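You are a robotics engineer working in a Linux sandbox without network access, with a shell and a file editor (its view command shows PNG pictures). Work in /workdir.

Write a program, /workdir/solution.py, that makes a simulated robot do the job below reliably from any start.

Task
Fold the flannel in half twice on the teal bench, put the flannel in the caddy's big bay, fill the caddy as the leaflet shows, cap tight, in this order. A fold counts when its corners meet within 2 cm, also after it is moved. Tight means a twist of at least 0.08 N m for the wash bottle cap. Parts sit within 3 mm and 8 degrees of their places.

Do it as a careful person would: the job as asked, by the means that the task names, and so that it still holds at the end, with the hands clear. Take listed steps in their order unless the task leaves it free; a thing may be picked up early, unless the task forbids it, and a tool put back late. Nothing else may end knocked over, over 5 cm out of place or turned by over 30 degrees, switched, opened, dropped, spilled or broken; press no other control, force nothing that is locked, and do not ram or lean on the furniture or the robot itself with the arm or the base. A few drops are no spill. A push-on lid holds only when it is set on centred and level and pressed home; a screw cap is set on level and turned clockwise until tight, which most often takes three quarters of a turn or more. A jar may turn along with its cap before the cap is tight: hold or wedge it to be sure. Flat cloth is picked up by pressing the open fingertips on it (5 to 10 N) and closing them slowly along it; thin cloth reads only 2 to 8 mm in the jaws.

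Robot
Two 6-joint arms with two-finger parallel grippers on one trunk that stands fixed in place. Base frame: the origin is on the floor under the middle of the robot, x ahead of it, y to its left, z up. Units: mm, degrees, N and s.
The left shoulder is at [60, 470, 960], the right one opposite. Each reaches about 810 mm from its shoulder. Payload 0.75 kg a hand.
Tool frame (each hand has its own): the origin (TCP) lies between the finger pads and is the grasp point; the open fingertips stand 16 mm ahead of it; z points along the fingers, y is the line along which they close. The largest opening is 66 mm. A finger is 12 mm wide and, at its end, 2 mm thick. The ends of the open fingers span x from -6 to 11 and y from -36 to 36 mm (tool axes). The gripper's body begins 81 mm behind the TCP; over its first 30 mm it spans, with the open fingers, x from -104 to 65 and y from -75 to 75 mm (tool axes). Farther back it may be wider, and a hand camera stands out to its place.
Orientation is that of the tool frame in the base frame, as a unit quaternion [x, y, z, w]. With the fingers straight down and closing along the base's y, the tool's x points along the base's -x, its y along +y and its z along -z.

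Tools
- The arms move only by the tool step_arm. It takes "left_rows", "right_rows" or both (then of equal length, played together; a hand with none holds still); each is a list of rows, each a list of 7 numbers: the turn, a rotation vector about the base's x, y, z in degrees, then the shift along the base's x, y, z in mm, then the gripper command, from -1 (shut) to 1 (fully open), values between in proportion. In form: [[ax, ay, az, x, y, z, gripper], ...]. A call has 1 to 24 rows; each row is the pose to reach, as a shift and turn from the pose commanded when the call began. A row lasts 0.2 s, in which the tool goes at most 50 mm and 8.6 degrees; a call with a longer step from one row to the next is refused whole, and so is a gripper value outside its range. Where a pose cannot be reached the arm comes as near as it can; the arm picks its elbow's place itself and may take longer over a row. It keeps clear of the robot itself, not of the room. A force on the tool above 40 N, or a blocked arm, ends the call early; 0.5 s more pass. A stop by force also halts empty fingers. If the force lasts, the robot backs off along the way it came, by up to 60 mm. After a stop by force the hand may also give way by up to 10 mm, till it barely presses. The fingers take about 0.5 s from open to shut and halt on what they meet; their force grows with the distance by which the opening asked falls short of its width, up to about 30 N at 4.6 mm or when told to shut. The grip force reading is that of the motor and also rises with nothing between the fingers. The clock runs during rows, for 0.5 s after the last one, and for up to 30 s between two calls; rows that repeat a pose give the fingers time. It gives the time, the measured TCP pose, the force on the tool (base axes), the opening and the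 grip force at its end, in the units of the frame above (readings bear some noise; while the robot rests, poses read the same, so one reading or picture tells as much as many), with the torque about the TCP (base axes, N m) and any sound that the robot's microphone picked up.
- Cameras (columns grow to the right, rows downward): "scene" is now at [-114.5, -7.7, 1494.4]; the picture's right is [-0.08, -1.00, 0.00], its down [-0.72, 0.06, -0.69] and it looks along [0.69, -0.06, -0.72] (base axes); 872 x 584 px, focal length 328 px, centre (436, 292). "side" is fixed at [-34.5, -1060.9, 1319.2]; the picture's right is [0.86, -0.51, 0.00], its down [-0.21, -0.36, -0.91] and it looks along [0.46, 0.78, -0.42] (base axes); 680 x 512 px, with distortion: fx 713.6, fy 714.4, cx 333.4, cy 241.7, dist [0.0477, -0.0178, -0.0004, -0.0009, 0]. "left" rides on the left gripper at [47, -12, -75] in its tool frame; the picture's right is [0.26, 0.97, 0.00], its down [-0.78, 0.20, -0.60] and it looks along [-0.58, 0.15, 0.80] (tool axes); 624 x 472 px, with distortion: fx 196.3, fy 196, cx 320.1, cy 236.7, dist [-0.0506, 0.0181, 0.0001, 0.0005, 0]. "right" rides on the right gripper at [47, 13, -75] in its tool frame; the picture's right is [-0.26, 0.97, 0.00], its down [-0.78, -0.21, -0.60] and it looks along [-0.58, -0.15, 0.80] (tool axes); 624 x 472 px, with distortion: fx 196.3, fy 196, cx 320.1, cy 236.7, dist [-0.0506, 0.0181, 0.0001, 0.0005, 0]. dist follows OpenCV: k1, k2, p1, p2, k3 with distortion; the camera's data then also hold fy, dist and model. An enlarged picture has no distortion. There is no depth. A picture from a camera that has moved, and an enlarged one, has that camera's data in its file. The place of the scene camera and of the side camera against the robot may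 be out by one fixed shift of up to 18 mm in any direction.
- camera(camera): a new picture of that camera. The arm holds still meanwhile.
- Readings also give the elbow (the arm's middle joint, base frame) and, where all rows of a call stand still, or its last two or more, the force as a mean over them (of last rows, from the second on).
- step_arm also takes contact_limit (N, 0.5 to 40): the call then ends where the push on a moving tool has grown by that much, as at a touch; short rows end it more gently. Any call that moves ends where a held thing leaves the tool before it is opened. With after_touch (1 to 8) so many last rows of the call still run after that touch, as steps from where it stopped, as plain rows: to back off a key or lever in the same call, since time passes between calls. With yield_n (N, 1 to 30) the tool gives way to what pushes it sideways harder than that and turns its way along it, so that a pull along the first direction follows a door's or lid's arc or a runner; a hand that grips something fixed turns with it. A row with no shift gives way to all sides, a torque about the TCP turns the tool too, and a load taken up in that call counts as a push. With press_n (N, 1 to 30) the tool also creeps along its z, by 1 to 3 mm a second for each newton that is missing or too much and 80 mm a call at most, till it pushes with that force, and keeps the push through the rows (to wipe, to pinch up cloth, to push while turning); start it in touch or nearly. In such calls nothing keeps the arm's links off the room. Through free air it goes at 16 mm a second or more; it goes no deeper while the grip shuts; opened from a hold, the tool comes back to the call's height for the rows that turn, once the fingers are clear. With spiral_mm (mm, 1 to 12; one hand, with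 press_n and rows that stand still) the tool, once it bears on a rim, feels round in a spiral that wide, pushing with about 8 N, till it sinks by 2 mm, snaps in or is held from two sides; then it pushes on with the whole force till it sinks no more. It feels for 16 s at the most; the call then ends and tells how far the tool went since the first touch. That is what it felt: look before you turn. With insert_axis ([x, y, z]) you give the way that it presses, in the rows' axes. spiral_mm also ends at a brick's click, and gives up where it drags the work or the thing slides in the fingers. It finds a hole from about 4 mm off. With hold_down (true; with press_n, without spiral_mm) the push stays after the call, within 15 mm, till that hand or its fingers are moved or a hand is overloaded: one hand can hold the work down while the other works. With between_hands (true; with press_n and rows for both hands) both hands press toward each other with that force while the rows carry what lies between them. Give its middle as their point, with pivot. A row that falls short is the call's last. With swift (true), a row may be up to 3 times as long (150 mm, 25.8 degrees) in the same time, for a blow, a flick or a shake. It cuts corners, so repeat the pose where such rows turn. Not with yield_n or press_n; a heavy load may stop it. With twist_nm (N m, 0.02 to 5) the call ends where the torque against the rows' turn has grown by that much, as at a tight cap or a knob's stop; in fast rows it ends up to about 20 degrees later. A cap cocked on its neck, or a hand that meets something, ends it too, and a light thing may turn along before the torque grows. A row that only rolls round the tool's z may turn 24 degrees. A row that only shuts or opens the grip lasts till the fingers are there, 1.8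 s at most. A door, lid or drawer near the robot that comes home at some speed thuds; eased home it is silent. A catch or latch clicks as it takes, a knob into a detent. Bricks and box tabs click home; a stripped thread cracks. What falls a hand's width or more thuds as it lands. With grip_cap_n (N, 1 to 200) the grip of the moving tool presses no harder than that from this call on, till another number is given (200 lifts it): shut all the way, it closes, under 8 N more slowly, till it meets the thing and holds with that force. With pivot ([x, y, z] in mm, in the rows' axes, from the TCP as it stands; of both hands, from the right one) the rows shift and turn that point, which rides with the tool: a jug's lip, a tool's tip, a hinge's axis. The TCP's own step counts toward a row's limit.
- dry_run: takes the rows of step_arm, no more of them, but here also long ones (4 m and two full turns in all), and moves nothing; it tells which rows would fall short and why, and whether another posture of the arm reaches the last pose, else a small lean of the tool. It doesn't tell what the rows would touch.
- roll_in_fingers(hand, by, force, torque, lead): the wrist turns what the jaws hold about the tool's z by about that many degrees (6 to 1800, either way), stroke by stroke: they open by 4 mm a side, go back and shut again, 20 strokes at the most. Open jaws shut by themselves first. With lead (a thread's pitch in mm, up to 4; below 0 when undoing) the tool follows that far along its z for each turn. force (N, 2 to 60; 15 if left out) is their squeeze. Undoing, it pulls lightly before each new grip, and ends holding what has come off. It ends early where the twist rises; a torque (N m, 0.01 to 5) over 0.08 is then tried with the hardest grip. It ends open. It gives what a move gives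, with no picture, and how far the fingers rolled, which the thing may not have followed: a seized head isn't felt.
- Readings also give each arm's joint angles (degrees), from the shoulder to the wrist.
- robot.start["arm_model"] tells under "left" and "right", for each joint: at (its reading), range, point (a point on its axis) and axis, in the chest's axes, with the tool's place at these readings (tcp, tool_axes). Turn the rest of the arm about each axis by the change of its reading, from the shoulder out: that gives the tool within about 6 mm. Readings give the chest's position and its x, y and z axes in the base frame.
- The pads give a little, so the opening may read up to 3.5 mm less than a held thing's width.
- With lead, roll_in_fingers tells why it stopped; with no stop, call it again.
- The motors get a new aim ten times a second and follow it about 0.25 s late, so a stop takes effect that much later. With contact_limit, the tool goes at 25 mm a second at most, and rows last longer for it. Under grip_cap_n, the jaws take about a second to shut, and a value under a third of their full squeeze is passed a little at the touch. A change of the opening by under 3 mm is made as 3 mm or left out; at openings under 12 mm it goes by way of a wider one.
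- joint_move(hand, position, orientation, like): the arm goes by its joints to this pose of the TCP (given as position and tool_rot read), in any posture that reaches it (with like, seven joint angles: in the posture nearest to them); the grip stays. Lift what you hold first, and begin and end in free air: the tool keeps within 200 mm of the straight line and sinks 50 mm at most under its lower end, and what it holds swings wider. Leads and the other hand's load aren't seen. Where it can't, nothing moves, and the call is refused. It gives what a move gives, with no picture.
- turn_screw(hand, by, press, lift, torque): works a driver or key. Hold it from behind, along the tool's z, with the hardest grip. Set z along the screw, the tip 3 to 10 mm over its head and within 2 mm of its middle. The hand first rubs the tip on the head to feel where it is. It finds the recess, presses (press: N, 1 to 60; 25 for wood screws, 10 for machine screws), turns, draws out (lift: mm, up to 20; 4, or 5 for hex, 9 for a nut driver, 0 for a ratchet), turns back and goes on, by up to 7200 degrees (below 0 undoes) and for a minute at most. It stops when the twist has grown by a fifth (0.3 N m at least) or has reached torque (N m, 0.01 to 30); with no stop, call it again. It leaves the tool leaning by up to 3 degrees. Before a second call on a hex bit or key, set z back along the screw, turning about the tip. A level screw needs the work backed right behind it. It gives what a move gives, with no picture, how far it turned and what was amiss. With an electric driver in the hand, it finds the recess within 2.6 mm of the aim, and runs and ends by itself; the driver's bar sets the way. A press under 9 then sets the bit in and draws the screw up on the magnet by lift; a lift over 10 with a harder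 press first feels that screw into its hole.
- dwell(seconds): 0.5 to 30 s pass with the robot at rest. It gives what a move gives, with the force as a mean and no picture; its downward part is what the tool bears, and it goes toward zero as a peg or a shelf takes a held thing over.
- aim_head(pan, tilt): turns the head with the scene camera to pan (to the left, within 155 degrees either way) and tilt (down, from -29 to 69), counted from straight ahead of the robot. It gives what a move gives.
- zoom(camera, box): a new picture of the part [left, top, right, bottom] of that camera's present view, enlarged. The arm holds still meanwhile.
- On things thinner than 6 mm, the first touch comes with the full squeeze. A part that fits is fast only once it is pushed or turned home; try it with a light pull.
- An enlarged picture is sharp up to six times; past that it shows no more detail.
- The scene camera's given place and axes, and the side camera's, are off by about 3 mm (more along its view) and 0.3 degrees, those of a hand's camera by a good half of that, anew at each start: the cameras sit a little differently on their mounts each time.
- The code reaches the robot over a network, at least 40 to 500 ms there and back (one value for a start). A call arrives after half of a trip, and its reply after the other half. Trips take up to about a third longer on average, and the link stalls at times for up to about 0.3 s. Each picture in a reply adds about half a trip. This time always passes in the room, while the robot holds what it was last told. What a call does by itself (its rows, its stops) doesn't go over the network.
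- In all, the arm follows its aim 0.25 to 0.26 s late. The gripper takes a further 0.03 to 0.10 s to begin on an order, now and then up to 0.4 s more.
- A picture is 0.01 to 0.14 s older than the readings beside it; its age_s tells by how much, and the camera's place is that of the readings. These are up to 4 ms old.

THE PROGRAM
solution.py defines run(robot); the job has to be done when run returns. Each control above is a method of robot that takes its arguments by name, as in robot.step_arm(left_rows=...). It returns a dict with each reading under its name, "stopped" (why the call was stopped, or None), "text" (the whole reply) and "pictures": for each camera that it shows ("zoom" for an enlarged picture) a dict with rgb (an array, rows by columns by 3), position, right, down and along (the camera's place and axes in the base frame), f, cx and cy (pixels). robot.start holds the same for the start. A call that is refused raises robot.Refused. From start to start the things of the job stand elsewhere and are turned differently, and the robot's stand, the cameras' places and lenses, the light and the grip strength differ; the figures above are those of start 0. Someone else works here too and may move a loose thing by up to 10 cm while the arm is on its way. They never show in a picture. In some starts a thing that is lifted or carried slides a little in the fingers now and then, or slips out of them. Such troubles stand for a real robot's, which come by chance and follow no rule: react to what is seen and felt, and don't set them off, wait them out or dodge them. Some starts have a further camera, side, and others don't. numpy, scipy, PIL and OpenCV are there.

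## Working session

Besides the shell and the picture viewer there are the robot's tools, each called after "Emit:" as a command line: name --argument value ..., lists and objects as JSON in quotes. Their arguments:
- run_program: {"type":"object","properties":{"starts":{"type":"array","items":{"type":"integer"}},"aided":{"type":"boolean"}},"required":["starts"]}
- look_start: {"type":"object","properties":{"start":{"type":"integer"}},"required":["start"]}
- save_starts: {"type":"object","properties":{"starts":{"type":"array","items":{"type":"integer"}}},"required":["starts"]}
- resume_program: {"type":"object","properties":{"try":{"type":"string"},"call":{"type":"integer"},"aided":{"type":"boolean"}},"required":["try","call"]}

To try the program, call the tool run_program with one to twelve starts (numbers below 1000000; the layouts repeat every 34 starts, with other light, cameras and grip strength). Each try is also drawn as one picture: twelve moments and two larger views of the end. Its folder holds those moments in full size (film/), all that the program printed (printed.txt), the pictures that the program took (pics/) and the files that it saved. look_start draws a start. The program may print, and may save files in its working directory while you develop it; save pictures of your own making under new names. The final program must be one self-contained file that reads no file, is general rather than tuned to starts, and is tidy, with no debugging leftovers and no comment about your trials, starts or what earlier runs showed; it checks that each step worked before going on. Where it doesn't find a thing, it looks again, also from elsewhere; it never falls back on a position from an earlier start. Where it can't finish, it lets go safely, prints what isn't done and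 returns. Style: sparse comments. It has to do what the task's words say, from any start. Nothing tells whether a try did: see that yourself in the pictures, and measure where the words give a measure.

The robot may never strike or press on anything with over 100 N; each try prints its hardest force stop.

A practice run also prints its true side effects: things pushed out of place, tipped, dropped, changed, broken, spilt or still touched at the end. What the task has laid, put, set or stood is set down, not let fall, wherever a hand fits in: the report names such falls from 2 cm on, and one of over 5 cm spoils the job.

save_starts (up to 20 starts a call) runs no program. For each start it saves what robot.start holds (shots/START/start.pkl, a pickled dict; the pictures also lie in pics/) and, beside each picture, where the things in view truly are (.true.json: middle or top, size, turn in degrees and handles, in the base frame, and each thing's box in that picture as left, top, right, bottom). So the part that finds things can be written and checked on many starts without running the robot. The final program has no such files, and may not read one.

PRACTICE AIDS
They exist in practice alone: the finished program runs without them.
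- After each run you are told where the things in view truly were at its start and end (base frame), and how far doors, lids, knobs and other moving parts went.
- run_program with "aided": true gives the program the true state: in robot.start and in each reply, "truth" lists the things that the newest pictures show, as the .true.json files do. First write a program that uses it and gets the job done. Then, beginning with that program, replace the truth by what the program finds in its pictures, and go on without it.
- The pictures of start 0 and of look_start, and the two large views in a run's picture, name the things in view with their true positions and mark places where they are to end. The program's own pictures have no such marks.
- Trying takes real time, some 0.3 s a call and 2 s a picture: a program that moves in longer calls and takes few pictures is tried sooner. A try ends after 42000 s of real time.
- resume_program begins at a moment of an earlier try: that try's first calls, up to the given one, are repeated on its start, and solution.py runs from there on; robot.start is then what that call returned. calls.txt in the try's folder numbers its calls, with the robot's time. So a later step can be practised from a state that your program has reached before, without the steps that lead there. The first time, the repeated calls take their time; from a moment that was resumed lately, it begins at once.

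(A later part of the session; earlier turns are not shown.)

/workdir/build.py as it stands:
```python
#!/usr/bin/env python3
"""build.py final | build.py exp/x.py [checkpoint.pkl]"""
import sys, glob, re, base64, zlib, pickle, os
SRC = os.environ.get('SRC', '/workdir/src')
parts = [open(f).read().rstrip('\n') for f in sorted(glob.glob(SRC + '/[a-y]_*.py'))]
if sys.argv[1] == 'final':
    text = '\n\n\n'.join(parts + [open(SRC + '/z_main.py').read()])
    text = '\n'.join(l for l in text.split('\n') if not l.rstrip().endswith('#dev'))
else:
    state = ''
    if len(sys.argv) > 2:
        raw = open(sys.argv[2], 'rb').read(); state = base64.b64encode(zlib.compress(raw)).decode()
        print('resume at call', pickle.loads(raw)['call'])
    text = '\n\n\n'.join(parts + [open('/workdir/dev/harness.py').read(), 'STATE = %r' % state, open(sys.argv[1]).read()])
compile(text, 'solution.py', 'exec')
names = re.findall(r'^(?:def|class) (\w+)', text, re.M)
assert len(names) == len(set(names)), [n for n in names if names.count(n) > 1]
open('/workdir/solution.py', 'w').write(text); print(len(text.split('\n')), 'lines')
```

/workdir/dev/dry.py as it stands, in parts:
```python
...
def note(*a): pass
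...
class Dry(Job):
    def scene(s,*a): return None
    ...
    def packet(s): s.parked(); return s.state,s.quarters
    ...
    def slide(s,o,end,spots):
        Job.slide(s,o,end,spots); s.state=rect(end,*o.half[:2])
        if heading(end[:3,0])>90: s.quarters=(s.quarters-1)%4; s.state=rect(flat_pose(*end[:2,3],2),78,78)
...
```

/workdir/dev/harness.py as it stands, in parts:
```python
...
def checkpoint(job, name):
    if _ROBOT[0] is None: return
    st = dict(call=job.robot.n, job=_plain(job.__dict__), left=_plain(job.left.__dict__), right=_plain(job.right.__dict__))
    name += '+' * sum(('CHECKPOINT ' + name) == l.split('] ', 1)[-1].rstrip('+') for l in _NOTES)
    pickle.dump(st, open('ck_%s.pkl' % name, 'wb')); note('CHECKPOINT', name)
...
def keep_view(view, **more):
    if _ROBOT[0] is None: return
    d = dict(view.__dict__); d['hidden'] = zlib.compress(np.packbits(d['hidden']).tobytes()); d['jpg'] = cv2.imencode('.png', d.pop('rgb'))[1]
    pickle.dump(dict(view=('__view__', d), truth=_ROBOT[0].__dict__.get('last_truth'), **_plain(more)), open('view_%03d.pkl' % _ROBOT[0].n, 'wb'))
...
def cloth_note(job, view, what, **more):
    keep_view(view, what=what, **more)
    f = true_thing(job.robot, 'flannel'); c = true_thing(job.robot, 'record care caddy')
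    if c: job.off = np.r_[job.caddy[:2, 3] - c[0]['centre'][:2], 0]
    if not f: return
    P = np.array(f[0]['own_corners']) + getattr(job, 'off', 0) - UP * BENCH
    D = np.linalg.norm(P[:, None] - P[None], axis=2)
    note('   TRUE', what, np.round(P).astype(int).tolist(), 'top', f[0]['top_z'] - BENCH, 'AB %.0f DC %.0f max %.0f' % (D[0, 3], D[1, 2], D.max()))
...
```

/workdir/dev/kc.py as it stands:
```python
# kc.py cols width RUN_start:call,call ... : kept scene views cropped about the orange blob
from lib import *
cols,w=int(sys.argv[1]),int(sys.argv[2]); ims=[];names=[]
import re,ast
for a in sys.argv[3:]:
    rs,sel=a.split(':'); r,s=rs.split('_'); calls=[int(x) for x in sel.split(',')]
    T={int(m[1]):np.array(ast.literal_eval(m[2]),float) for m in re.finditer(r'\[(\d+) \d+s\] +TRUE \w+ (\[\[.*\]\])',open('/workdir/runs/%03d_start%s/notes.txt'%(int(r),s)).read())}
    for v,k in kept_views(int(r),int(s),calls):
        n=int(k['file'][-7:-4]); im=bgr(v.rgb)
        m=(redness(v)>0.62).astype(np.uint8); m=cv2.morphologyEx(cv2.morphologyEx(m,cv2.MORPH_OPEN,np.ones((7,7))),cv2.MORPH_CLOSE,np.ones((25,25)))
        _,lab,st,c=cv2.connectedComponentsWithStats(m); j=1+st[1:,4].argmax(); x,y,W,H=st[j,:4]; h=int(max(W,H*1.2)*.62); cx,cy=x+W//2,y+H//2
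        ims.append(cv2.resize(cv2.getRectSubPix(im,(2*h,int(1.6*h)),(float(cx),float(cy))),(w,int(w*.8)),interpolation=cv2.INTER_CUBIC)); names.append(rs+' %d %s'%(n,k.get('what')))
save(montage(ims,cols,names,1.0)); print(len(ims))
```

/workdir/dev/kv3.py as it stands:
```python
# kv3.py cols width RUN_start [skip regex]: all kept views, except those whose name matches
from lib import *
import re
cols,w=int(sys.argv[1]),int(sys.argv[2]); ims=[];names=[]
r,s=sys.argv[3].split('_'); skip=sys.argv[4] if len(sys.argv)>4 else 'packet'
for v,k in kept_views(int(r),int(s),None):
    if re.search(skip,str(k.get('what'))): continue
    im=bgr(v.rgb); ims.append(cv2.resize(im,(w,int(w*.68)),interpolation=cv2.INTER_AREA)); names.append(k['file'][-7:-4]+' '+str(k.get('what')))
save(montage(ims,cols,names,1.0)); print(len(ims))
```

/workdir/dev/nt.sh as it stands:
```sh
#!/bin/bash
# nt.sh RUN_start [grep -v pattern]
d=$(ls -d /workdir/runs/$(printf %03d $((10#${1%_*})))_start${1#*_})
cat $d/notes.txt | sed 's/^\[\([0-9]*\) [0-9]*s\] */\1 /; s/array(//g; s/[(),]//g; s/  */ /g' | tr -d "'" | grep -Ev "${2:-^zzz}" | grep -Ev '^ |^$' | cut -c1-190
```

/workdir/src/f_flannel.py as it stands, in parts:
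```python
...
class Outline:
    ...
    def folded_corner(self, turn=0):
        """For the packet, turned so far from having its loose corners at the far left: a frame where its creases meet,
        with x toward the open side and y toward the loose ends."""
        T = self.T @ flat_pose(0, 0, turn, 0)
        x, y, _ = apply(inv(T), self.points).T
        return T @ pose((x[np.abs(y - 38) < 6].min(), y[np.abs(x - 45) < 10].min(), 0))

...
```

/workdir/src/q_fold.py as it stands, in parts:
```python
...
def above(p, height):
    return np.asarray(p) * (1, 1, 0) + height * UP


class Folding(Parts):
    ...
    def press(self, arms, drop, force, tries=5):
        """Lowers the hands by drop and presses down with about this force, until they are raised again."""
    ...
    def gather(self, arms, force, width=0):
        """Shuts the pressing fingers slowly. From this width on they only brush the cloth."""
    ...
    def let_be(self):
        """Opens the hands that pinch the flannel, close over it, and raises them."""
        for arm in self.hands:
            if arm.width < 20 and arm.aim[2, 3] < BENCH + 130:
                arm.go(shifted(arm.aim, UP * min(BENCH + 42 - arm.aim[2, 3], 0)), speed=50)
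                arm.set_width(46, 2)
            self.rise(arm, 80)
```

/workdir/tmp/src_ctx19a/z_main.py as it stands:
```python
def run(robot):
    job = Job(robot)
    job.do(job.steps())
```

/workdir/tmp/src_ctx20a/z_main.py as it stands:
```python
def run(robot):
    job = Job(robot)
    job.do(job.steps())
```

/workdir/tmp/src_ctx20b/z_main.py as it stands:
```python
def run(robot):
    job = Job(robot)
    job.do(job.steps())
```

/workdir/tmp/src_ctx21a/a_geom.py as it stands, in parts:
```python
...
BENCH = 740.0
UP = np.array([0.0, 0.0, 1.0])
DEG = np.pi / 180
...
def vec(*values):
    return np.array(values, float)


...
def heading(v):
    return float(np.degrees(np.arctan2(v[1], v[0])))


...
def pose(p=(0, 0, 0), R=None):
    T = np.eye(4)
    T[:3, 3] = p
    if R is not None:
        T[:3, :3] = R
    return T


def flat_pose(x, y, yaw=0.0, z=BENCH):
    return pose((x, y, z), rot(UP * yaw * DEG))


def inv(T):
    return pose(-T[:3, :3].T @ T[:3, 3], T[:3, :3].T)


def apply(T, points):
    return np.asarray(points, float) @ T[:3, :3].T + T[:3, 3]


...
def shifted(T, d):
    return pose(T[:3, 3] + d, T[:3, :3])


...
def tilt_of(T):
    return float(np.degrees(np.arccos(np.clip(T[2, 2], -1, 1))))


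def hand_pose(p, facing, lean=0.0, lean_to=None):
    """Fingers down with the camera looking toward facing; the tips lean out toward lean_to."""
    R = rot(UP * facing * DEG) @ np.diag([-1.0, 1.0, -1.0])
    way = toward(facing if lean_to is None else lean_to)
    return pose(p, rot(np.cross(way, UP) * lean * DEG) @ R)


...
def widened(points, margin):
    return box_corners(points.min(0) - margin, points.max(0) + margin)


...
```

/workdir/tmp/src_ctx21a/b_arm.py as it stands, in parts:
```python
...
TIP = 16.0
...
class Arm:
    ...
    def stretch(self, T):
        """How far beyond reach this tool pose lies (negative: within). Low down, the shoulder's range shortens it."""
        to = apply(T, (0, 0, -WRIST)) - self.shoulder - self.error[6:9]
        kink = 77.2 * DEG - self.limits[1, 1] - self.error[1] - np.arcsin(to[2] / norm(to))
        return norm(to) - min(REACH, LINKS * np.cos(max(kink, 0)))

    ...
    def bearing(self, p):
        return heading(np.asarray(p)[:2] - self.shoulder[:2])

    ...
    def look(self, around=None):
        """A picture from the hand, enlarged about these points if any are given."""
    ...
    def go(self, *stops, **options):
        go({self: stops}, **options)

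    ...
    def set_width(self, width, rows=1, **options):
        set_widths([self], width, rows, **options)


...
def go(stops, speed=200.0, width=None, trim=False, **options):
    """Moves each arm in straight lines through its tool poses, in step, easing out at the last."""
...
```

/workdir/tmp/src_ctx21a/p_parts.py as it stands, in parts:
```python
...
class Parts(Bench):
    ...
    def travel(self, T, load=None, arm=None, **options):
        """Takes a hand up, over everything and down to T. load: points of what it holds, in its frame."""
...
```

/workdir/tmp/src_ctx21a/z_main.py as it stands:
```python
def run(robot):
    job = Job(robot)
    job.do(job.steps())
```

```bash
cd /workdir && cat src/b_arm.py && cat src/y_job.py && grep -n "def \|^class " src/m_bench.py src/a_geom.py
```

```text
# ---------------------------------------------------------------- arms

JOINTS = [0, 1, 3, 4, 5, 6]
LINKS, REACH = 606.0, 597.0
WRIST = 200.0
TIP = 16.0
OPEN = 66.0
STIFFNESS = vec(250e3, 500e3, 400e3, 60e3, 150e3, 20e3)
# Unknowns of an arm: joint zeros, foot shift and turn, camera mount shift and turn, sag.
DOUBT = np.r_[[2 * DEG] * 6, 11, 11, 5, [0.35 * DEG] * 3, [0.5] * 3, [0.25 * DEG] * 3, [0.3 * DEG] * 2]


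class Arm:
    """One arm, moved in the bench's frame. It learns how its readings differ from where it truly is."""

    def __init__(self, robot, side):
        self.robot, self.side, self.reply = robot, side, robot.start
        model = robot.start["arm_model"][side]
        chest = np.array(robot.start["chest position"], float)
        self.home = np.radians(model["at"])[JOINTS]
        self.limits = np.radians(model["range"])[JOINTS]
        self.limits[2, 0] = 19 * DEG
        self.points = np.array(model["point"], float)[JOINTS] + chest
        self.axes = unit(np.array(model["axis"], float)[JOINTS])
        self.tool = pose(np.array(model["tcp"]) + chest, square_up(np.array(model["tool_axes"]).T))
        self.shoulder = self.points[1]
        self.error = np.zeros(len(DOUBT))
        self.error_cov = np.diag(DOUBT ** 2)
        self.sightings = []
        self.grip = 1.0
        self.take(robot.start)
        self.wide = View(robot.start["pictures"][side])
        self.mounts, self.lenses = [inv(self.read) @ self.wide.told], []
        self.lens = self.mounts[0]
        self.find_fingers(self.wide)
        self.rest()

    def _chain(self, q):
        R, t = np.eye(3), np.zeros(3)
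        points, axes = np.zeros((6, 3)), np.zeros((6, 3))
        for j in range(6):
            points[j], axes[j] = R @ self.points[j] + t, R @ self.axes[j]
            turn = rot(axes[j] * (q[j] - self.home[j]))
            R, t = turn @ R, turn @ (t - points[j]) + points[j]
        T = pose(t, R) @ self.tool
        return T, np.r_[np.cross(axes, T[:3, 3] - points).T, axes.T], points

    def _true(self, q, error=None):
        e = self.error if error is None else error
        T, J, points = self._chain(q)
        out = [norm((points[4] - points[j])[:2]) / 500 for j in (1, 2)]
        T, J, _ = self._chain(q + e[:6] + np.r_[0, e[18:20] * out, 0, 0, 0])
        foot = pose(self.shoulder + e[6:9], rot(e[9:12])) @ pose(-self.shoulder)
        return foot @ T, J

    def _solve(self, T, q, forward):
        """The joint angles, on from q, that come nearest to this pose."""
        (low, high), tried = self.limits.T, []
        for _ in range(30):
            now, J = forward(q)[:2]
            miss = gap(T, now) * vec(1, 1, 1, 200, 200, 200)
            tried.append((norm(miss), q))
            if norm(miss) < 0.01:
                break
            J = J * vec(1, 1, 1, 200, 200, 200)[:, None]
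            for _ in range(3):
                step = np.linalg.solve(J.T @ J + 4 * np.eye(6), J.T @ miss)
                blocked = (q <= low) & (step < 0) | (q >= high) & (step > 0)
                if not blocked.any():
                    break
                J[:, blocked] = 0
            q = np.clip(q + step * 0.4 / max(np.abs(step).max(), 0.4), low, high)
        return min(tried, key=lambda pair: pair[0])[1]

    def take(self, reply):
        self.reply = reply
        x, y, z, w = unit(self.value("tool_rot"))
        R = rot(unit(vec(x, y, z)) * 2 * np.arctan2(norm(vec(x, y, z)), w))
        self.read = pose(self.value("position"), R)
        self.q = self._solve(self.read, np.radians(self.value("joint angles"))[JOINTS], self._chain)

    def value(self, name):
        return np.array(self.reply[f"{self.side}_{name}"], float)

    @property
    def T(self):
        return self._true(self.q)[0] @ inv(self._chain(self.q)[0]) @ self.read

    @property
    def facing(self):
        return facing_of(self.aim)

    @property
    def roll(self):
        return wrap(self.facing - self.bearing(self.aim[:3, 3]))

    @property
    def width(self):
        return float(self.value("width"))

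    def stretch(self, T):
        """How far beyond reach this tool pose lies (negative: within). Low down, the shoulder's range shortens it."""
        to = apply(T, (0, 0, -WRIST)) - self.shoulder - self.error[6:9]
        kink = 77.2 * DEG - self.limits[1, 1] - self.error[1] - np.arcsin(to[2] / norm(to))
        return norm(to) - min(REACH, LINKS * np.cos(max(kink, 0)))

    def bend(self, T):
        """By how many degrees the wrist is bent in this tool pose: in all, and downward."""
        to = apply(T, (0, 0, -WRIST)) - self.shoulder
        rise = np.arcsin(to[2] / norm(to)) - np.arccos(min(norm(to) / LINKS, 1))
        along, under = (T[:3, 2] @ (toward(heading(to)) * np.cos(a) + UP * np.sin(a)) for a in (rise, rise - np.pi / 2))
        return np.degrees(np.arccos(along)), np.degrees(np.arctan2(under, along))

    def bearing(self, p):
        return heading(np.asarray(p)[:2] - self.shoulder[:2])

    # Seeing

    def _camera(self, q, error):
        return self._true(q, error)[0] @ self.lens @ pose(error[12:15], rot(error[15:18]))

    def _camera_slopes(self, q):
        T = self._camera(q, self.error)
        return T, np.stack([gap(self._camera(q, self.error + d), T) / d.sum()
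                            for d in np.diag(DOUBT * 0.01)], 1)

    def camera_cov(self):
        H = self._camera_slopes(self.q)[1]
        return H @ self.error_cov @ H.T + spread(0.5, 0.15)

    def placed(self, view):
        view.tool = self.T
        view.T = view.tool @ self.lens @ pose(self.error[12:15], rot(self.error[15:18]))
        return view

    def look(self, around=None):
        """A picture from the hand, enlarged about these points if any are given."""
        if around is None:
            picture = self.robot.camera(camera=self.side)["pictures"][self.side]
        else:
            box = self.placed(copy.copy(self.wide)).box_about(around)
            picture = self.robot.zoom(camera=self.side, box=box)["pictures"]["zoom"]
        view = View(picture)
        self.mounts = self.mounts[-30:] + [inv(self.read) @ view.told]
        self.read = view.told @ inv(mean_pose(self.mounts))
        self.q = self._solve(self.read, self.q, self._chain)
        self.placed(view)
        for side in (-1, 1):
            for part in FINGER:
                view.hide(apply(view.tool, (part + vec(0, self.width / 2, 0)) * vec(1, side, 1)))
        return view

    def find_fingers(self, view):
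        lens = fit_fingers(view, mean_pose(self.mounts), self.width)
        if lens is not None:
            self.lenses.append(lens)
            self.lens = mean_pose(self.lenses)

    def learn(self, camera, cov):
        """Takes in that the camera, at the present joint readings, truly stands at this pose."""
        self.sightings.append((self.q.copy(), camera, np.linalg.inv(cov + spread(0.3, 0.08))))
        for _ in range(3):
            A, b = np.diag(DOUBT ** -2), -self.error / DOUBT ** 2
            for q, seen, weight in self.sightings:
                T, H = self._camera_slopes(q)
                miss = gap(seen, T)
                weight = weight / (1 + (miss @ weight @ miss / 60 if _ else 0))
                A, b = A + H.T @ weight @ H, b + H.T @ weight @ miss
            self.error_cov = np.linalg.inv(A)
            self.error = self.error + self.error_cov @ b
        self.aim = self._true(self.goal)[0]

    # Moving

    def _lead(self, q):
        """How far each joint's command has to lead it: by its sag, by its friction on the side it moves to,
        and by what it gives under the tool's downward push."""
        T, J, points = self._chain(q)
        out = norm(((T[:3, 3] + points[4]) / 2 - self.shoulder)[:2])
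        low = vec(-0.32, 0.1 - 0.0042 * out, -0.92, -0.04, -0.17, -0.2)
        high = vec(0.3, 0.28 - 0.0014 * out, -0.14, 0.08, 0.12, 0.25)
        return ((high + low) + self.trend * (high - low)) / 2 * DEG + self.bias - self.push * J[2] / STIFFNESS

    def rest(self):
        """Takes the arm to be held just where it is, as it is after a stop."""
        self.trend, self.bias, self.push, self.adrift = np.zeros(6), np.zeros(6), 0.0, True
        self.command, self.aim, self.goal = self._chain(self.q + self._lead(self.q))[0], self.T, self.q

    def sync(self):
        """In free air: sets the commanded pose outright, if a stop has left it unknown, and bends a straight elbow."""
        if not self.adrift:
            return
        self.rest()
        T = self.commands([self.raised(self.aim, -99)])[0]
        half = rotvec_of(T[:3, :3]) / 2
        quaternion = np.r_[unit(half) * np.sin(norm(half)), np.cos(norm(half))]
        try:
            self.take(self.robot.joint_move(hand=self.side, position=T[:3, 3].tolist(), orientation=quaternion.tolist(),
                                             like=self.value("joint angles").tolist()))
        except self.robot.Refused:
            return self.rest()
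        self.command, self.aim, self.goal, self.adrift = T, self.T, self.q, False

    def commands(self, path, trim=False):
        """The commands that take the tool along these poses. With trim, the last move's miss is made up for."""
        q, commands = self.q, []
        if path[-1][2, 3] > self.aim[2, 3] + 8:
            self.push = 0.0
        for T in path:
            goal = self._solve(T, q, self._true)
            trend = np.clip(self.trend + (goal - q) / (0.08 * DEG), -1, 1)
            if trim and not commands:
                gain = np.where(trend * self.trend > 0, 1.0, 0.55) * vec(0.7, 0.7, 0.65, 0.45, 0.45, 0.45)
                self.bias = np.clip(self.bias + gain * (self.goal - q), -1.5 * DEG, 1.5 * DEG)
            self.bias = self.bias * np.exp(-np.abs(goal - q).max() / (40 * DEG))
            q, self.trend = goal, trend
            commands.append(self.holding(q))
        self.aim, self.goal = path[-1], q
        return commands

    def holding(self, q):
        aim = q + self._lead(q)
        aim[2] = max(aim[2], 15 * DEG)
        return self._chain(aim)[0]

    def follow(self, path, width=None, trim=False, **options):
        """Plays tool poses, one a row."""
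        play({self: (self.commands(path, trim), self.grip_for(width))}, **options)

    def grip_for(self, width):
        return self.grip if width is None else np.clip(np.asarray(width) / 33 - 1, -1, 1)

    def go(self, *stops, **options):
        go({self: stops}, **options)

    def raised(self, T, height):
        """T lifted to at least this height over the bench, and drawn in if it has to be."""
        T = shifted(T, UP * max(BENCH + height - T[2, 3], 0))
        while self.stretch(T) > 0:
            T = shifted(T, -2 * toward(self.bearing(T[:3, 3])))
        return T

    def arc(self, start, end, step=130.0):
        """Poses from start to end on an arc about the shoulder, so as to stay within reach and not wind the wrist up."""
        def unswung(T):
            way = self.bearing(T[:3, 3])
            turn = rot(UP * -way * DEG)
            roll = wrap(facing_of(T) - way)
            return vec(way, roll), pose(turn @ (T[:3, 3] - self.shoulder), rot(UP * -roll * DEG) @ turn @ T[:3, :3])

        (a, A), (b, B) = unswung(start), unswung(end)
        count = int(max(norm(end[:3, 3] - start[:3, 3]), 3 * abs(b - a)[1], 200 * norm(gap(B, A)[3:])) / step) + 1
        poses = []
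        for s in np.linspace(0, 1, count + 1):
            (way, roll), T = (a + (b - a) * s) * DEG, nudged(A, gap(B, A) * s)
            poses.append(self.raised(pose(self.shoulder + rot(UP * way) @ T[:3, 3], rot(UP * (way + roll)) @ T[:3, :3]), -99))
        return poses[:-1] + [end]

    def swing(self, T, speed=230.0, **options):
        self.go(*self.arc(self.aim, T)[1:], speed=speed, **options)

    def settle(self, T, point=(0, 0, 0), within=0.8, depth=1.2, turn=1.0, tries=6):
        """Corrects the pose until this point of the tool lies so near to where T would have it."""
        for left in range(tries, -1, -1):
            now = self.T
            miss, twist = apply(T, point) - apply(now, point), gap(T, now)[3:]
            near = norm(miss[:2]) <= within and abs(miss[2]) <= depth and norm(twist) <= turn * DEG
            note('   settle', miss, twist / DEG)  #dev
            if near or not left:
                return near
            R = rot(twist * np.clip(2 * norm(twist) / (turn * DEG) - 1, 0, 1)) @ now[:3, :3]
            miss[2] *= np.clip(2 * abs(miss[2]) / depth - 1, 0, 1)
            goal = pose(apply(now, point) + miss - R @ np.asarray(point, float), R)
            self.follow([goal], trim=True)

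    def set_width(self, width, rows=1, **options):
        set_widths([self], width, rows, **options)


def play(moves, **options):
    """Sends commanded poses and grips, the same number for each arm."""
    arms = list(moves)
    count = len(moves[arms[0]][0])
    rows = {arm: [] for arm in arms}
    last = {arm: arm.command for arm in arms}
    for k in range(count):
        steps = {arm: gap(moves[arm][0][k], last[arm]) for arm in arms}
        parts = int(max(max(norm(d[:3]) / 49, norm(d[3:]) / (8.4 * DEG)) for d in steps.values())) + 1
        for arm in arms:
            grip = np.broadcast_to(moves[arm][1], count)[k]
            rows[arm] += [(nudged(last[arm], steps[arm] * (i + 1) / parts), grip) for i in range(parts)]
            last[arm] = moves[arm][0][k]
    for first in range(0, len(rows[arms[0]]), 24):
        call = {}
        for arm in arms:
            batch = [(gap(T, arm.command), grip) for T, grip in rows[arm][first:first + 24]]
            call[f"{arm.side}_rows"] = [[float(v) for v in (*np.degrees(d[3:]), *d[:3], grip)] for d, grip in batch]
        reply = arms[0].robot.step_arm(**call, **options)
        stop = reply["stopped"] or next((name for name in reply if "out of reach" in name), None)
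        for arm in arms:
            arm.take(reply)
            arm.command, arm.grip = rows[arm][first:first + 24][-1]
            if norm(gap(arm.command, arm.read) * vec(1, 1, 1, 200, 200, 200)) > 70:
                stop = stop or f"the {arm.side} hand did not get there"
        if stop:
            for arm in arms:
                arm.rest()
            raise Stopped(stop)


def go(stops, speed=200.0, width=None, trim=False, **options):
    """Moves each arm in straight lines through its tool poses, in step, easing out at the last."""
    paths = {arm: [arm.aim] for arm in stops}
    legs = list(zip(*stops.values()))
    for leg in legs:
        steps = {arm: gap(T, paths[arm][-1]) for arm, T in zip(stops, leg)}
        shift, turn = (max(norm(d[part]) for d in steps.values()) for part in (slice(3), slice(3, 6)))
        count = int(max(shift / (0.2 * speed), turn / (min(7.5, speed / 15) * DEG))) + 1
        shares = np.arange(1, count + 1) / count
        if leg is legs[-1] and max(shift, 200 * turn) / count > 10:
            shares = np.r_[shares[:-1], 1 - 0.4 / count, 1 - 0.12 / count, 1 - 0.02 / count, 1]
        for arm, path in paths.items():
            path += [nudged(path[-1], steps[arm] * s) for s in shares]
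    play({arm: (arm.commands(path[1:], trim), arm.grip_for(width)) for arm, path in paths.items()}, **options)


def set_widths(arms, width, rows=1, **options):
    """Moves the fingers, over so many rows, with the arms still."""
    play({arm: ([arm.command] * rows, np.linspace(arm.grip, arm.grip_for(width), rows + 1)[1:])
          for arm in arms}, **options)
# ---------------------------------------------------------------- the job

class Job(Folding):
    def steps(self):
        return [("make out the bench", self.get_ready), ("fold the flannel twice", self.fold_twice),
                ("put it in the big bay", self.stow), ("fill the caddy", self.fill), ("screw the cap on tight", self.cap_bottle)]

    def attempt(self, step):
        """Runs a step. Returns what kept it from working, if anything did."""
        try:
            step()
        except (Trouble, self.robot.Refused, ValueError, np.linalg.LinAlgError) as trouble:
            note('TROUBLE', traceback.format_exc())  #dev
            return trouble
        return None

    def do(self, steps):
        for k, (_, step) in enumerate(steps):
            for _ in range(3):
                trouble = self.attempt(step)
                if not trouble:
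                    break
                self.stand_back()
            else:
                print(f"Not done: {'; '.join(name for name, _ in steps[k:])} ({trouble})")
                return
        self.stand_back()

    def stand_back(self):
        for step in (self.unload, self.let_be, self.park_both):
            self.attempt(step)
src/m_bench.py:3:class Bench:
src/m_bench.py:6:    def __init__(self, robot):
src/m_bench.py:12:    def scene(self, around=None):
src/m_bench.py:22:    def rise(self, arm, height):
src/m_bench.py:29:    def park(self, arm):
src/m_bench.py:36:    def park_both(self):
src/m_bench.py:40:    def find_caddy(self):
src/m_bench.py:63:    def follow_caddy(self, view):
src/m_bench.py:71:    def sight(self, arm, view):
src/m_bench.py:84:    def calibrate(self, arm):
src/m_bench.py:101:    def get_ready(self):
src/a_geom.py:13:class Trouble(Exception):
src/a_geom.py:17:class Stopped(Trouble):
src/a_geom.py:23:def vec(*values):
src/a_geom.py:27:def norm(v):
src/a_geom.py:31:def unit(v):
src/a_geom.py:36:def wrap(angle, period=360.0):
src/a_geom.py:40:def heading(v):
src/a_geom.py:44:def toward(degrees):
src/a_geom.py:48:def rot(rotvec):
src/a_geom.py:52:def rotvec_of(R):
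src/a_geom.py:60:def square_up(R):
src/a_geom.py:65:def pose(p=(0, 0, 0), R=None):
src/a_geom.py:73:def flat_pose(x, y, yaw=0.0, z=BENCH):
src/a_geom.py:77:def inv(T):
src/a_geom.py:81:def apply(T, points):
src/a_geom.py:85:def nudged(T, d):
src/a_geom.py:90:def shifted(T, d):
src/a_geom.py:94:def gap(A, B):
src/a_geom.py:99:def mean_pose(poses):
src/a_geom.py:104:def lever(arm):
src/a_geom.py:111:def spread(shift, turn):
src/a_geom.py:115:def tilt_of(T):
src/a_geom.py:119:def hand_pose(p, facing, lean=0.0, lean_to=None):
src/a_geom.py:126:def facing_of(T):
src/a_geom.py:130:class View:
src/a_geom.py:133:    def __init__(self, picture):
src/a_geom.py:144:    def eye(self):
src/a_geom.py:147:    def _bend(self, x, y):
src/a_geom.py:153:    def project(self, points):
src/a_geom.py:160:    def rays(self, pixels):
src/a_geom.py:168:    def on_plane(self, pixels, z):
src/a_geom.py:172:    def sees(self, pixels, margin=5):
src/a_geom.py:176:    def scale(self, point):
src/a_geom.py:180:    def pick(self, image, pixels):
src/a_geom.py:184:    def box_about(self, points, margin=3):
src/a_geom.py:191:    def hide(self, points, grow=3):
src/a_geom.py:203:class Plan:
src/a_geom.py:206:    def __init__(self, low, high, step):
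src/a_geom.py:211:    def world(self, cells):
src/a_geom.py:214:    def cells(self, points):
src/a_geom.py:217:    def warp(self, view, z, image=None):
src/a_geom.py:225:    def fill(self, polygon):
src/a_geom.py:231:def widened(points, margin):
src/a_geom.py:235:def box_corners(low, high):
src/a_geom.py:240:def ring(radius, z, count=24):
```

```bash
cd /workdir && sed -n 115,128p src/a_geom.py && sed -n 10,38p src/m_bench.py && grep -n "def travel" -A16 src/p_parts.py
cp -r src tmp/src_ctx22a
```

```text
def tilt_of(T):
    return float(np.degrees(np.arccos(np.clip(T[2, 2], -1, 1))))


def hand_pose(p, facing, lean=0.0, lean_to=None):
    """Fingers down with the camera looking toward facing; the tips lean out toward lean_to."""
    R = rot(UP * facing * DEG) @ np.diag([-1.0, 1.0, -1.0])
    way = toward(facing if lean_to is None else lean_to)
    return pose(p, rot(np.cross(way, UP) * lean * DEG) @ R)


def facing_of(T):
    return heading(np.cross(T[:3, 1], UP))

        self.caddy = self.area = self.leaflet = None

    def scene(self, around=None):
        """A scene picture, enlarged about these points if any are given."""
        if around is None:
            view = self.wide = View(self.robot.camera(camera="scene")["pictures"]["scene"])
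        else:
            self.wide.T = self.scene_fix @ self.wide.told
            view = View(self.robot.zoom(camera="scene", box=self.wide.box_about(around))["pictures"]["zoom"])
        view.T = self.scene_fix @ view.told
        return view

    def rise(self, arm, height):
        for _ in range(3):
            with suppress(Stopped):
                if arm.aim[2, 3] < BENCH + height - 10:
                    arm.go(arm.raised(arm.aim, height))
            arm.sync()

    def park(self, arm):
        side = np.sign(arm.shoulder[1])
        target = hand_pose(arm.shoulder + vec(270, -20 * side, 80), 0)
        self.rise(arm, 170)
        if norm(gap(target, arm.T)[:3]) > 40:
            arm.swing(target)

    def park_both(self):
        for arm in self.hands:
            self.park(arm)
182:    def travel(self, T, load=None, arm=None, **options):
183-        """Takes a hand up, over everything and down to T. load: points of what it holds, in its frame."""
184-        arm = arm or self.right
185-        arm.sync()
186-        points = hand_points(arm.width) if load is None else np.r_[hand_points(arm.width), load]
187-        solids = self.solids() + [Solid(flat_pose(0, 0), 2000, 2000, -100, 20 if load is not None else 85)]
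188-        for height in range(0, 260, 10):
189-            ends = [arm.raised(end, height) for end in (arm.aim, T)]
190-            way = arm.arc(*ends, 25)
191-            if clearance(way, points, solids).min() >= 14:
192-                break
193-        arm.go(ends[0], *arm.arc(*ends)[1:], T, **options)
194-
195-    # Handling
196-
197-    def still_fits(self, part, G, doubt):
198-        """Brings the part's pose up to date from close by. Returns whether the planned grasp of it is still good."""
```

```bash
cd /workdir && cat > exp/e_base.py <<'E'
def nose_pose(arm, p, facing, way=None, lean=15.0):
    for lean in np.arange(lean, 60, 0.5):
        T = hand_pose(p + UP * (BENCH + 6 * np.sin(lean * DEG)), facing, lean, way) @ pose((-4, 0, -TIP))
        if arm.stretch(T) < -10:
            break
    return T

def snap(self, what, arm=None, r=150):
    cloth_note(self, self.scene(widened(above((arm or self.right).aim[:3, 3] + vec(0, 50, 0), BENCH + 20)[None], r)), what)

def slant(self, yaw=38):
    outline, q = self.packet()
    end = flat_pose(max(self.caddy[0, 3] - 70, 385), self.caddy[1, 3] + 232, yaw)
    self.slide(outline, end, {self.left: vec(40, 45, 0), self.right: vec(-48, -20, 0)})
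    self.let_be()
    checkpoint(self, 'slanted')

def haul(self, d=26, W=40, force=6, s=70, high=75, dip=0):
    arm = self.right
    outline, q = self.packet()
    F = outline.folded_corner(0 if outline.yaw > 0 else 90)
    x, y, _ = apply(inv(F), outline.points).T
    nose = y[np.abs(x - s) < 10].min()
    facing = heading(F[:3, 0])
    def at(inward, height):
        return nose_pose(arm, above(apply(F, (s, nose + d - W / 2 + inward, 0)), height), facing, facing + 5 + dip)
    self.travel(at(0, 50), arm=arm, width=W)
    arm.go(at(0, 30), speed=60, trim=True)
    keep_view(arm.look(widened(apply(F, (s, nose, 0))[None], 50)), what='nose', seen=[apply(F, (s, nose, 12))])
    arm.go(at(0, 15), speed=40, trim=True)
    self.press([arm], 13, force, 3)
    note('  tips', apply(inv(F) @ arm.T, (4, 0, TIP)) - (s, nose, 0), 'lean', 180 - tilt_of(arm.aim), facing)
    self.gather([arm], force)
    note('  pinch', arm.width)
    snap(self, 'pinched')
    arm.go(at(6, 35), at(28, high), speed=50)
    note('  held', arm.width)
    snap(self, 'lifted')
    checkpoint(self, 'lifted')
    carry(self, facing, high)

def carry(self, facing, high):
    arm = self.right
    def over(y, height, facing, x=-10):
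        p = above(apply(self.bay, (x, y, 0)), height)
        return nose_pose(arm, p, facing, arm.bearing(p))
    arm.go(over(130, high + 10, facing / 2, -25), over(70, high, 0), speed=60)
    snap(self, 'half')
    arm.go(over(0, 55, 0), over(-50, 25, 0), over(-62, 12, 0), speed=60)
    snap(self, 'laid')
    arm.set_width(28, 2)
    arm.go(shifted(arm.aim, 60 * UP), speed=60)
    self.let_be()
    self.packet()
    checkpoint(self, 'hauled')
E
cat exp/e_base.py > exp/k1.py; cat >> exp/k1.py <<'E'
def experiment(job):
    slant(job)
    haul(job)
E
./build.py exp/k1.py runs/164_start27/ck_beside.pkl
```

```text
resume at call 202
2329 lines
```

Emit:
resume_program --try "164_start27" --call 202 --aided true

```text
start 27: the program ran to its end; ended at 494 s after 38 calls; force stops 0; side effects: none; picture: runs/165_start27/film.png
truly, at the start (base frame, mm): flannel middle [488.0, 252.0, 741.0], its own corners [[309.0, 382.0, 741.0], [356.0, 84.0, 741.0], [657.0, 126.0, 741.0], [610.0, 424.0, 743.0]], 100% lying open; teal bench top [620.0, 30.0, 740.0], turned -90.0 degrees; caddy's big bay top [551.0, -120.0, 748.0], turned -90.0 degrees; velvet record brush middle [384.0, -271.0, 758.0], turned -175.0 degrees; record wash bottle middle [451.0, -457.0, 780.0], turned -30.0 degrees; record weight middle [529.0, -315.0, 758.0], turned 73.0 degrees; spindle adapter middle [420.0, -376.0, 749.0], turned -77.0 degrees; spindle adapter middle [613.0, -378.0, 749.0], turned 67.0 degrees; stylus brush middle [509.0, -414.0, 760.0], turned -134.0 degrees; wash bottle cap middle [321.0, -330.0, 749.0], turned -169.0 degrees; record care caddy middle [485.0, -120.0, 761.0], turned -90.0 degrees; brush stand middle [595.0, -285.0, 749.0], turned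 180.0 degrees
truly, at the end (base frame, mm): flannel middle [533.0, -121.0, 753.0], its own corners [[599.0, -43.0, 749.0], [590.0, -46.0, 754.0], [584.0, -36.0, 752.0], [585.0, -34.0, 750.0]], 26% lying open; teal bench top [620.0, 30.0, 740.0], turned -90.0 degrees; caddy's big bay top [551.0, -120.0, 748.0], turned -90.0 degrees; velvet record brush middle [384.0, -271.0, 758.0], turned -175.0 degrees; record wash bottle middle [451.0, -457.0, 780.0], turned -30.0 degrees; record weight middle [529.0, -315.0, 758.0], turned 73.0 degrees; spindle adapter middle [420.0, -376.0, 749.0], turned -77.0 degrees; spindle adapter middle [613.0, -378.0, 749.0], turned 67.0 degrees; stylus brush middle [509.0, -414.0, 760.0], turned -134.0 degrees; wash bottle cap middle [321.0, -330.0, 749.0], turned -169.0 degrees; brush stand middle [595.0, -285.0, 749.0], turned 180.0 degrees
```

```bash
cd /workdir/dev && ./nt.sh 165_27 'follow' | cut -c1-170; python3 kv3.py 4 420 165_27
```

```text
203 packet [[-72.0 297.0] [-83.0 155.0] [60.0 136.0] [59.0 278.0]] [153.35 144.95] -4.92 45.00
203 TRUE packet [[631 138 1] [619 159 3] [619 159 1] [620 156 1]] top 20.00 AB 21 DC 2 max 24
207 press [left 2.7 push 5.0 f 4.1 [-9.6 6.2] right 1.6 push 5.0 f 3.9 [-5.3 -6.4]]
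208 press [right 1.4 push 6.1 f 5.8 [-8.3 -9.3]]
209 slid [left [ 5.8 -4.2 -0.6] right [ 7.2 7.1 -2.1]]
216 CHECKPOINT slanted
221 packet [[-235.0 252.0] [-153.0 138.0] [-29.0 215.0] [-122.0 329.0]] [151.88 150.5 ] 35.28 45.00
221 TRUE packet [[456 202 1] [435 211 3] [434 210 1] [437 209 1]] top 20.00 AB 20 DC 2 max 23
226 press [right 0.5 push 6.0 f 5.1 [ -8.1 -11.5]]
226 tips [-1.3 5.74 3.49] lean 24.00 35.28
228 pinch 2.90
229 TRUE pinched [[457 200 1] [438 202 4] [434 207 1] [437 206 1]] top 28.00 AB 21 DC 7 max 24
230 held 2.90
231 TRUE lifted [[461 190 1] [444 192 4] [439 198 1] [442 197 1]] top 93.00 AB 20 DC 8 max 23
231 CHECKPOINT lifted
233 TRUE half [[581 52 1] [568 57 5] [563 65 1] [564 64 1]] top 95.00 AB 21 DC 10 max 22
235 TRUE laid [[597 -45 9] [589 -49 14] [582 -38 12] [583 -37 10]] top 56.00 AB 16 DC 13 max 17
240 packet [[-84.0 60.0] [-73.0 -82.0] [62.0 -66.0] [31.0 86.0]] [148.62 158.46] 8.78 45.00
240 TRUE packet [[597 -45 9] [588 -48 14] [582 -38 12] [583 -36 10]] top 55.00 AB 17 DC 12 max 17
240 CHECKPOINT hauled
240 END wall 134.74 cpu 3.70
5
```

View /workdir/tmp/a.png

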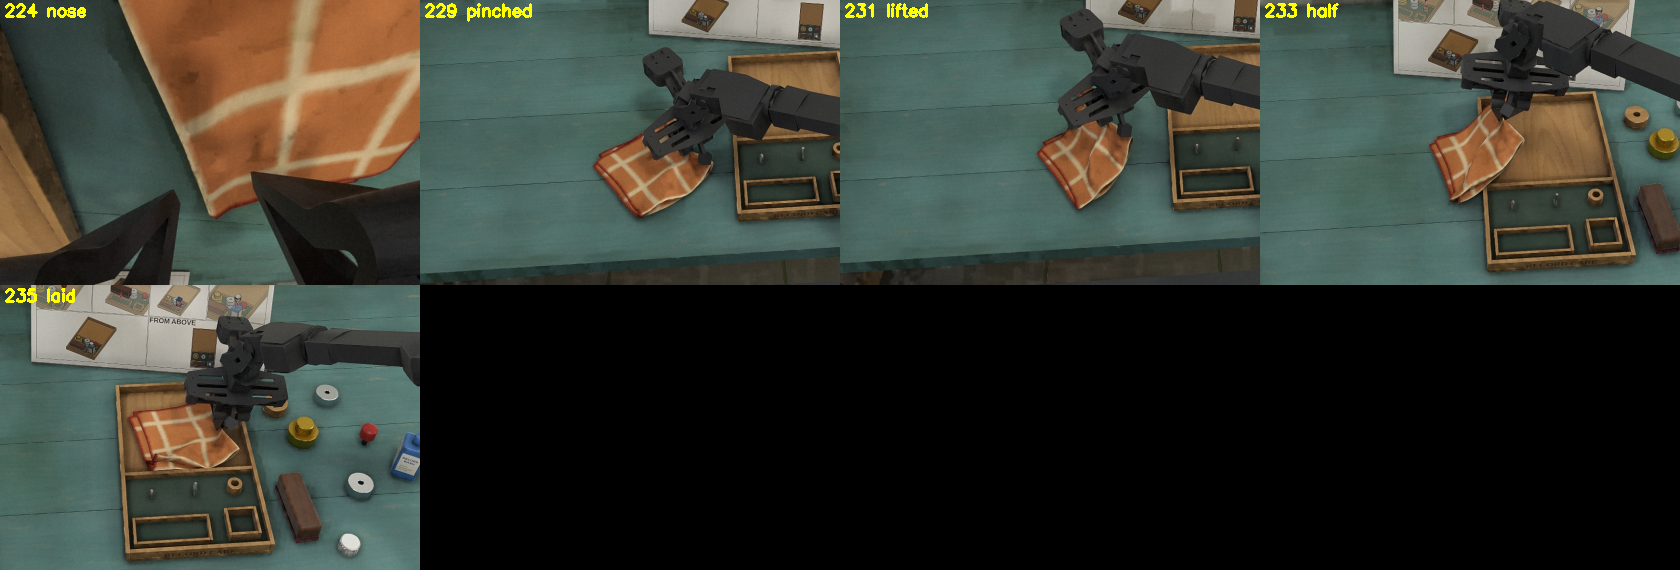

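```bash
cd /workdir/dev && python3 kc.py 3 560 165_27:221,229,231,233,235,240
```

```text
6
```

View /workdir/tmp/a.png

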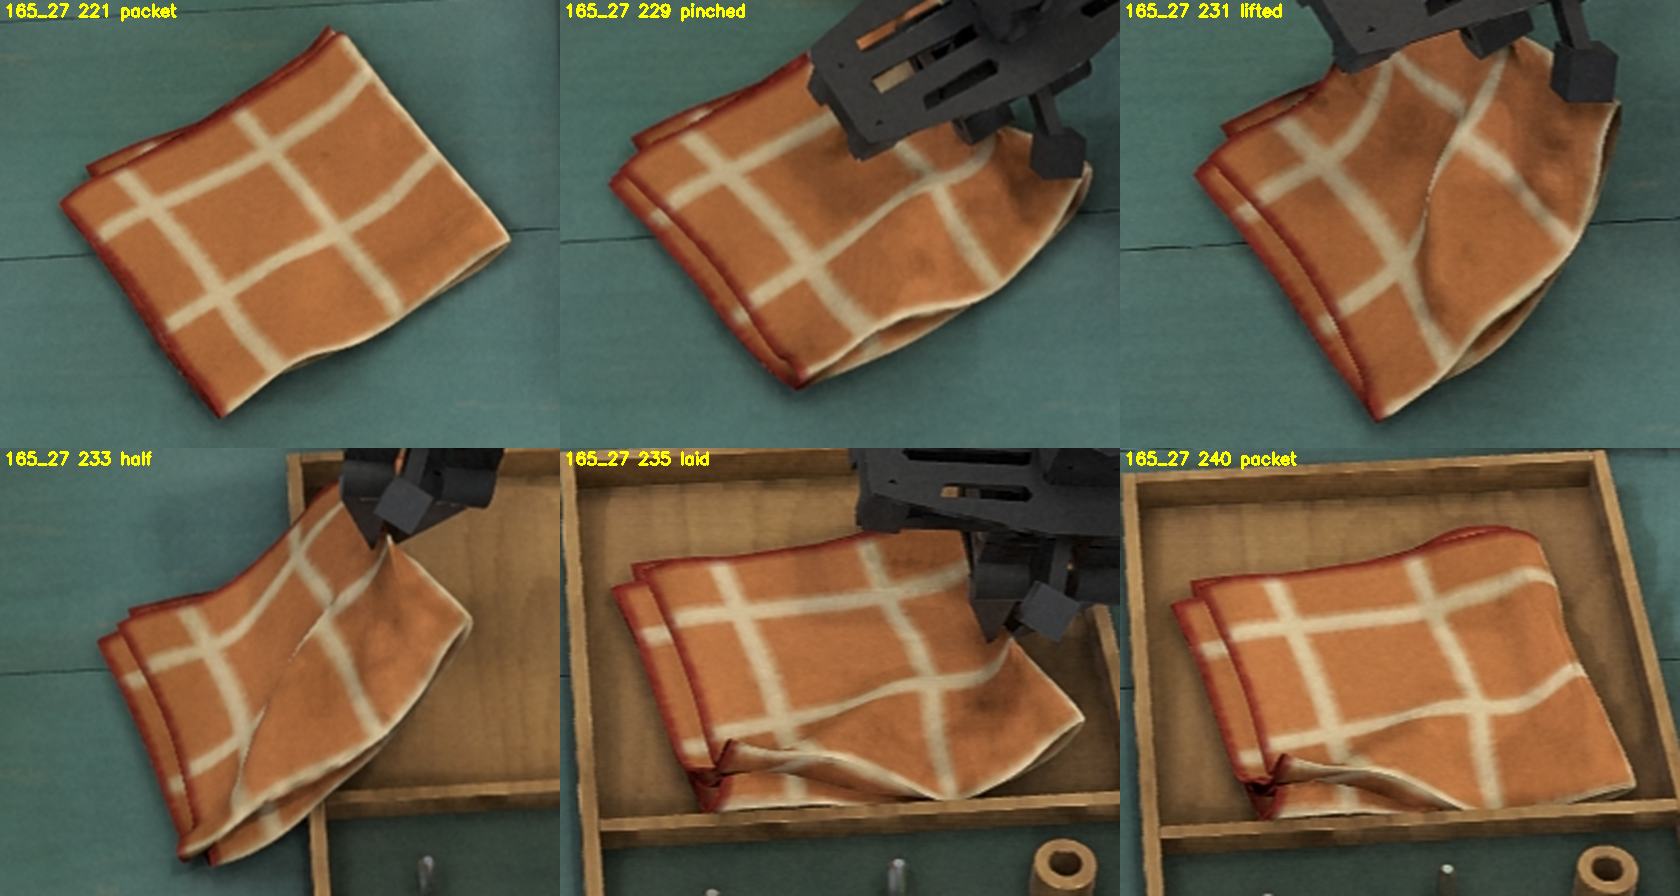

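```bash
cd /workdir && python3 - <<'E'
s=open('exp/e_base.py').read()
s=s.replace("arm.go(over(130, high + 10, facing / 2, -25), over(70, high, 0), speed=60)","arm.go(over(135, high + 5, facing / 3, -25), over(100, high + 5, -5, 5), over(50, high - 10, 0, 5), speed=60)")
s=s.replace("arm.go(over(0, 55, 0), over(-50, 25, 0), over(-62, 12, 0), speed=60)","arm.go(over(0, 60, 0, 0), over(-40, 25, 0), over(-52, 12, 0), speed=60)")
s=s.replace("arm.go(at(6, 35), at(28, high), speed=50)","arm.go(at(6, 35), at(high * 0.4, high), speed=50)")
open('exp/e_base.py','w').write(s)
E
cat exp/e_base.py > exp/k1.py; cat >> exp/k1.py <<'E'
def experiment(job):
    haul(job, d=43, W=56, high=90)
E
./build.py exp/k1.py runs/165_start27/ck_slanted.pkl
```

```text
resume at call 216
2328 lines
```

Emit:
resume_program --try "165_start27" --call 216 --aided true

```text
start 27: the program ran to its end; ended at 502 s after 26 calls; force stops 0; side effects: none; picture: runs/166_start27/film.png
truly, at the start (base frame, mm): flannel middle [488.0, 252.0, 741.0], its own corners [[309.0, 382.0, 741.0], [356.0, 84.0, 741.0], [657.0, 126.0, 741.0], [610.0, 424.0, 743.0]], 100% lying open; teal bench top [620.0, 30.0, 740.0], turned -90.0 degrees; caddy's big bay top [551.0, -120.0, 748.0], turned -90.0 degrees; velvet record brush middle [384.0, -271.0, 758.0], turned -175.0 degrees; record wash bottle middle [451.0, -457.0, 780.0], turned -30.0 degrees; record weight middle [529.0, -315.0, 758.0], turned 73.0 degrees; spindle adapter middle [420.0, -376.0, 749.0], turned -77.0 degrees; spindle adapter middle [613.0, -378.0, 749.0], turned 67.0 degrees; stylus brush middle [509.0, -414.0, 760.0], turned -134.0 degrees; wash bottle cap middle [321.0, -330.0, 749.0], turned -169.0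 degrees; record care caddy middle [485.0, -120.0, 761.0], turned -90.0 degrees; brush stand middle [595.0, -285.0, 749.0], turned 180.0 degrees
truly, at the end (base frame, mm): flannel middle [541.0, -125.0, 753.0], its own corners [[614.0, -48.0, 749.0], [610.0, -60.0, 753.0], [610.0, -65.0, 752.0], [604.0, -43.0, 751.0]], 27% lying open; teal bench top [620.0, 30.0, 740.0], turned -90.0 degrees; caddy's big bay top [551.0, -120.0, 748.0], turned -90.0 degrees; velvet record brush middle [384.0, -271.0, 758.0], turned -175.0 degrees; record wash bottle middle [451.0, -457.0, 780.0], turned -30.0 degrees; record weight middle [529.0, -315.0, 758.0], turned 73.0 degrees; spindle adapter middle [420.0, -376.0, 749.0], turned -77.0 degrees; spindle adapter middle [613.0, -378.0, 749.0], turned 67.0 degrees; stylus brush middle [509.0, -414.0, 760.0], turned -134.0 degrees; wash bottle cap middle [321.0, -330.0, 749.0], turned -169.0 degrees; brush stand middle [595.0, -285.0, 749.0], turned 180.0 degrees
```

```bash
cd /workdir/dev && cat > eh.sh <<'E'
# eh.sh RUN_start [cols w] : notes + crops of all scene views
./nt.sh $1 'follow|press|CHECK|END|^[0-9]+ packet' | cut -c1-150
python3 kc.py ${2:-3} ${3:-480} $1:$(grep TRUE ../runs/${1/_/_start}/notes.txt | sed -E 's/^\[([0-9]+).*/\1/' | tail -n +${4:-1} | paste -sd,)
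E
chmod +x eh.sh; ./eh.sh 166_27
```

```text
221 TRUE packet [[456 202 1] [435 211 3] [434 210 1] [437 209 1]] top 20.00 AB 20 DC 2 max 23
228 tips [-0.33 14.64 2.83] lean 25.00 35.28
230 pinch 3.40
231 TRUE pinched [[454 197 1] [436 198 5] [436 196 3] [434 201 1]] top 32.00 AB 20 DC 3 max 20
232 held 3.40
233 TRUE lifted [[472 183 1] [466 179 4] [467 175 5] [455 189 1]] top 120.00 AB 18 DC 4 max 19
235 TRUE half [[615 24 1] [612 16 6] [611 13 7] [605 31 1]] top 111.00 AB 12 DC 3 max 20
237 TRUE laid [[612 -51 9] [608 -64 13] [607 -68 12] [602 -45 11]] top 44.00 AB 12 DC 4 max 24
242 TRUE packet [[612 -50 9] [608 -62 13] [608 -67 12] [602 -45 11]] top 36.00 AB 11 DC 5 max 23
6
```

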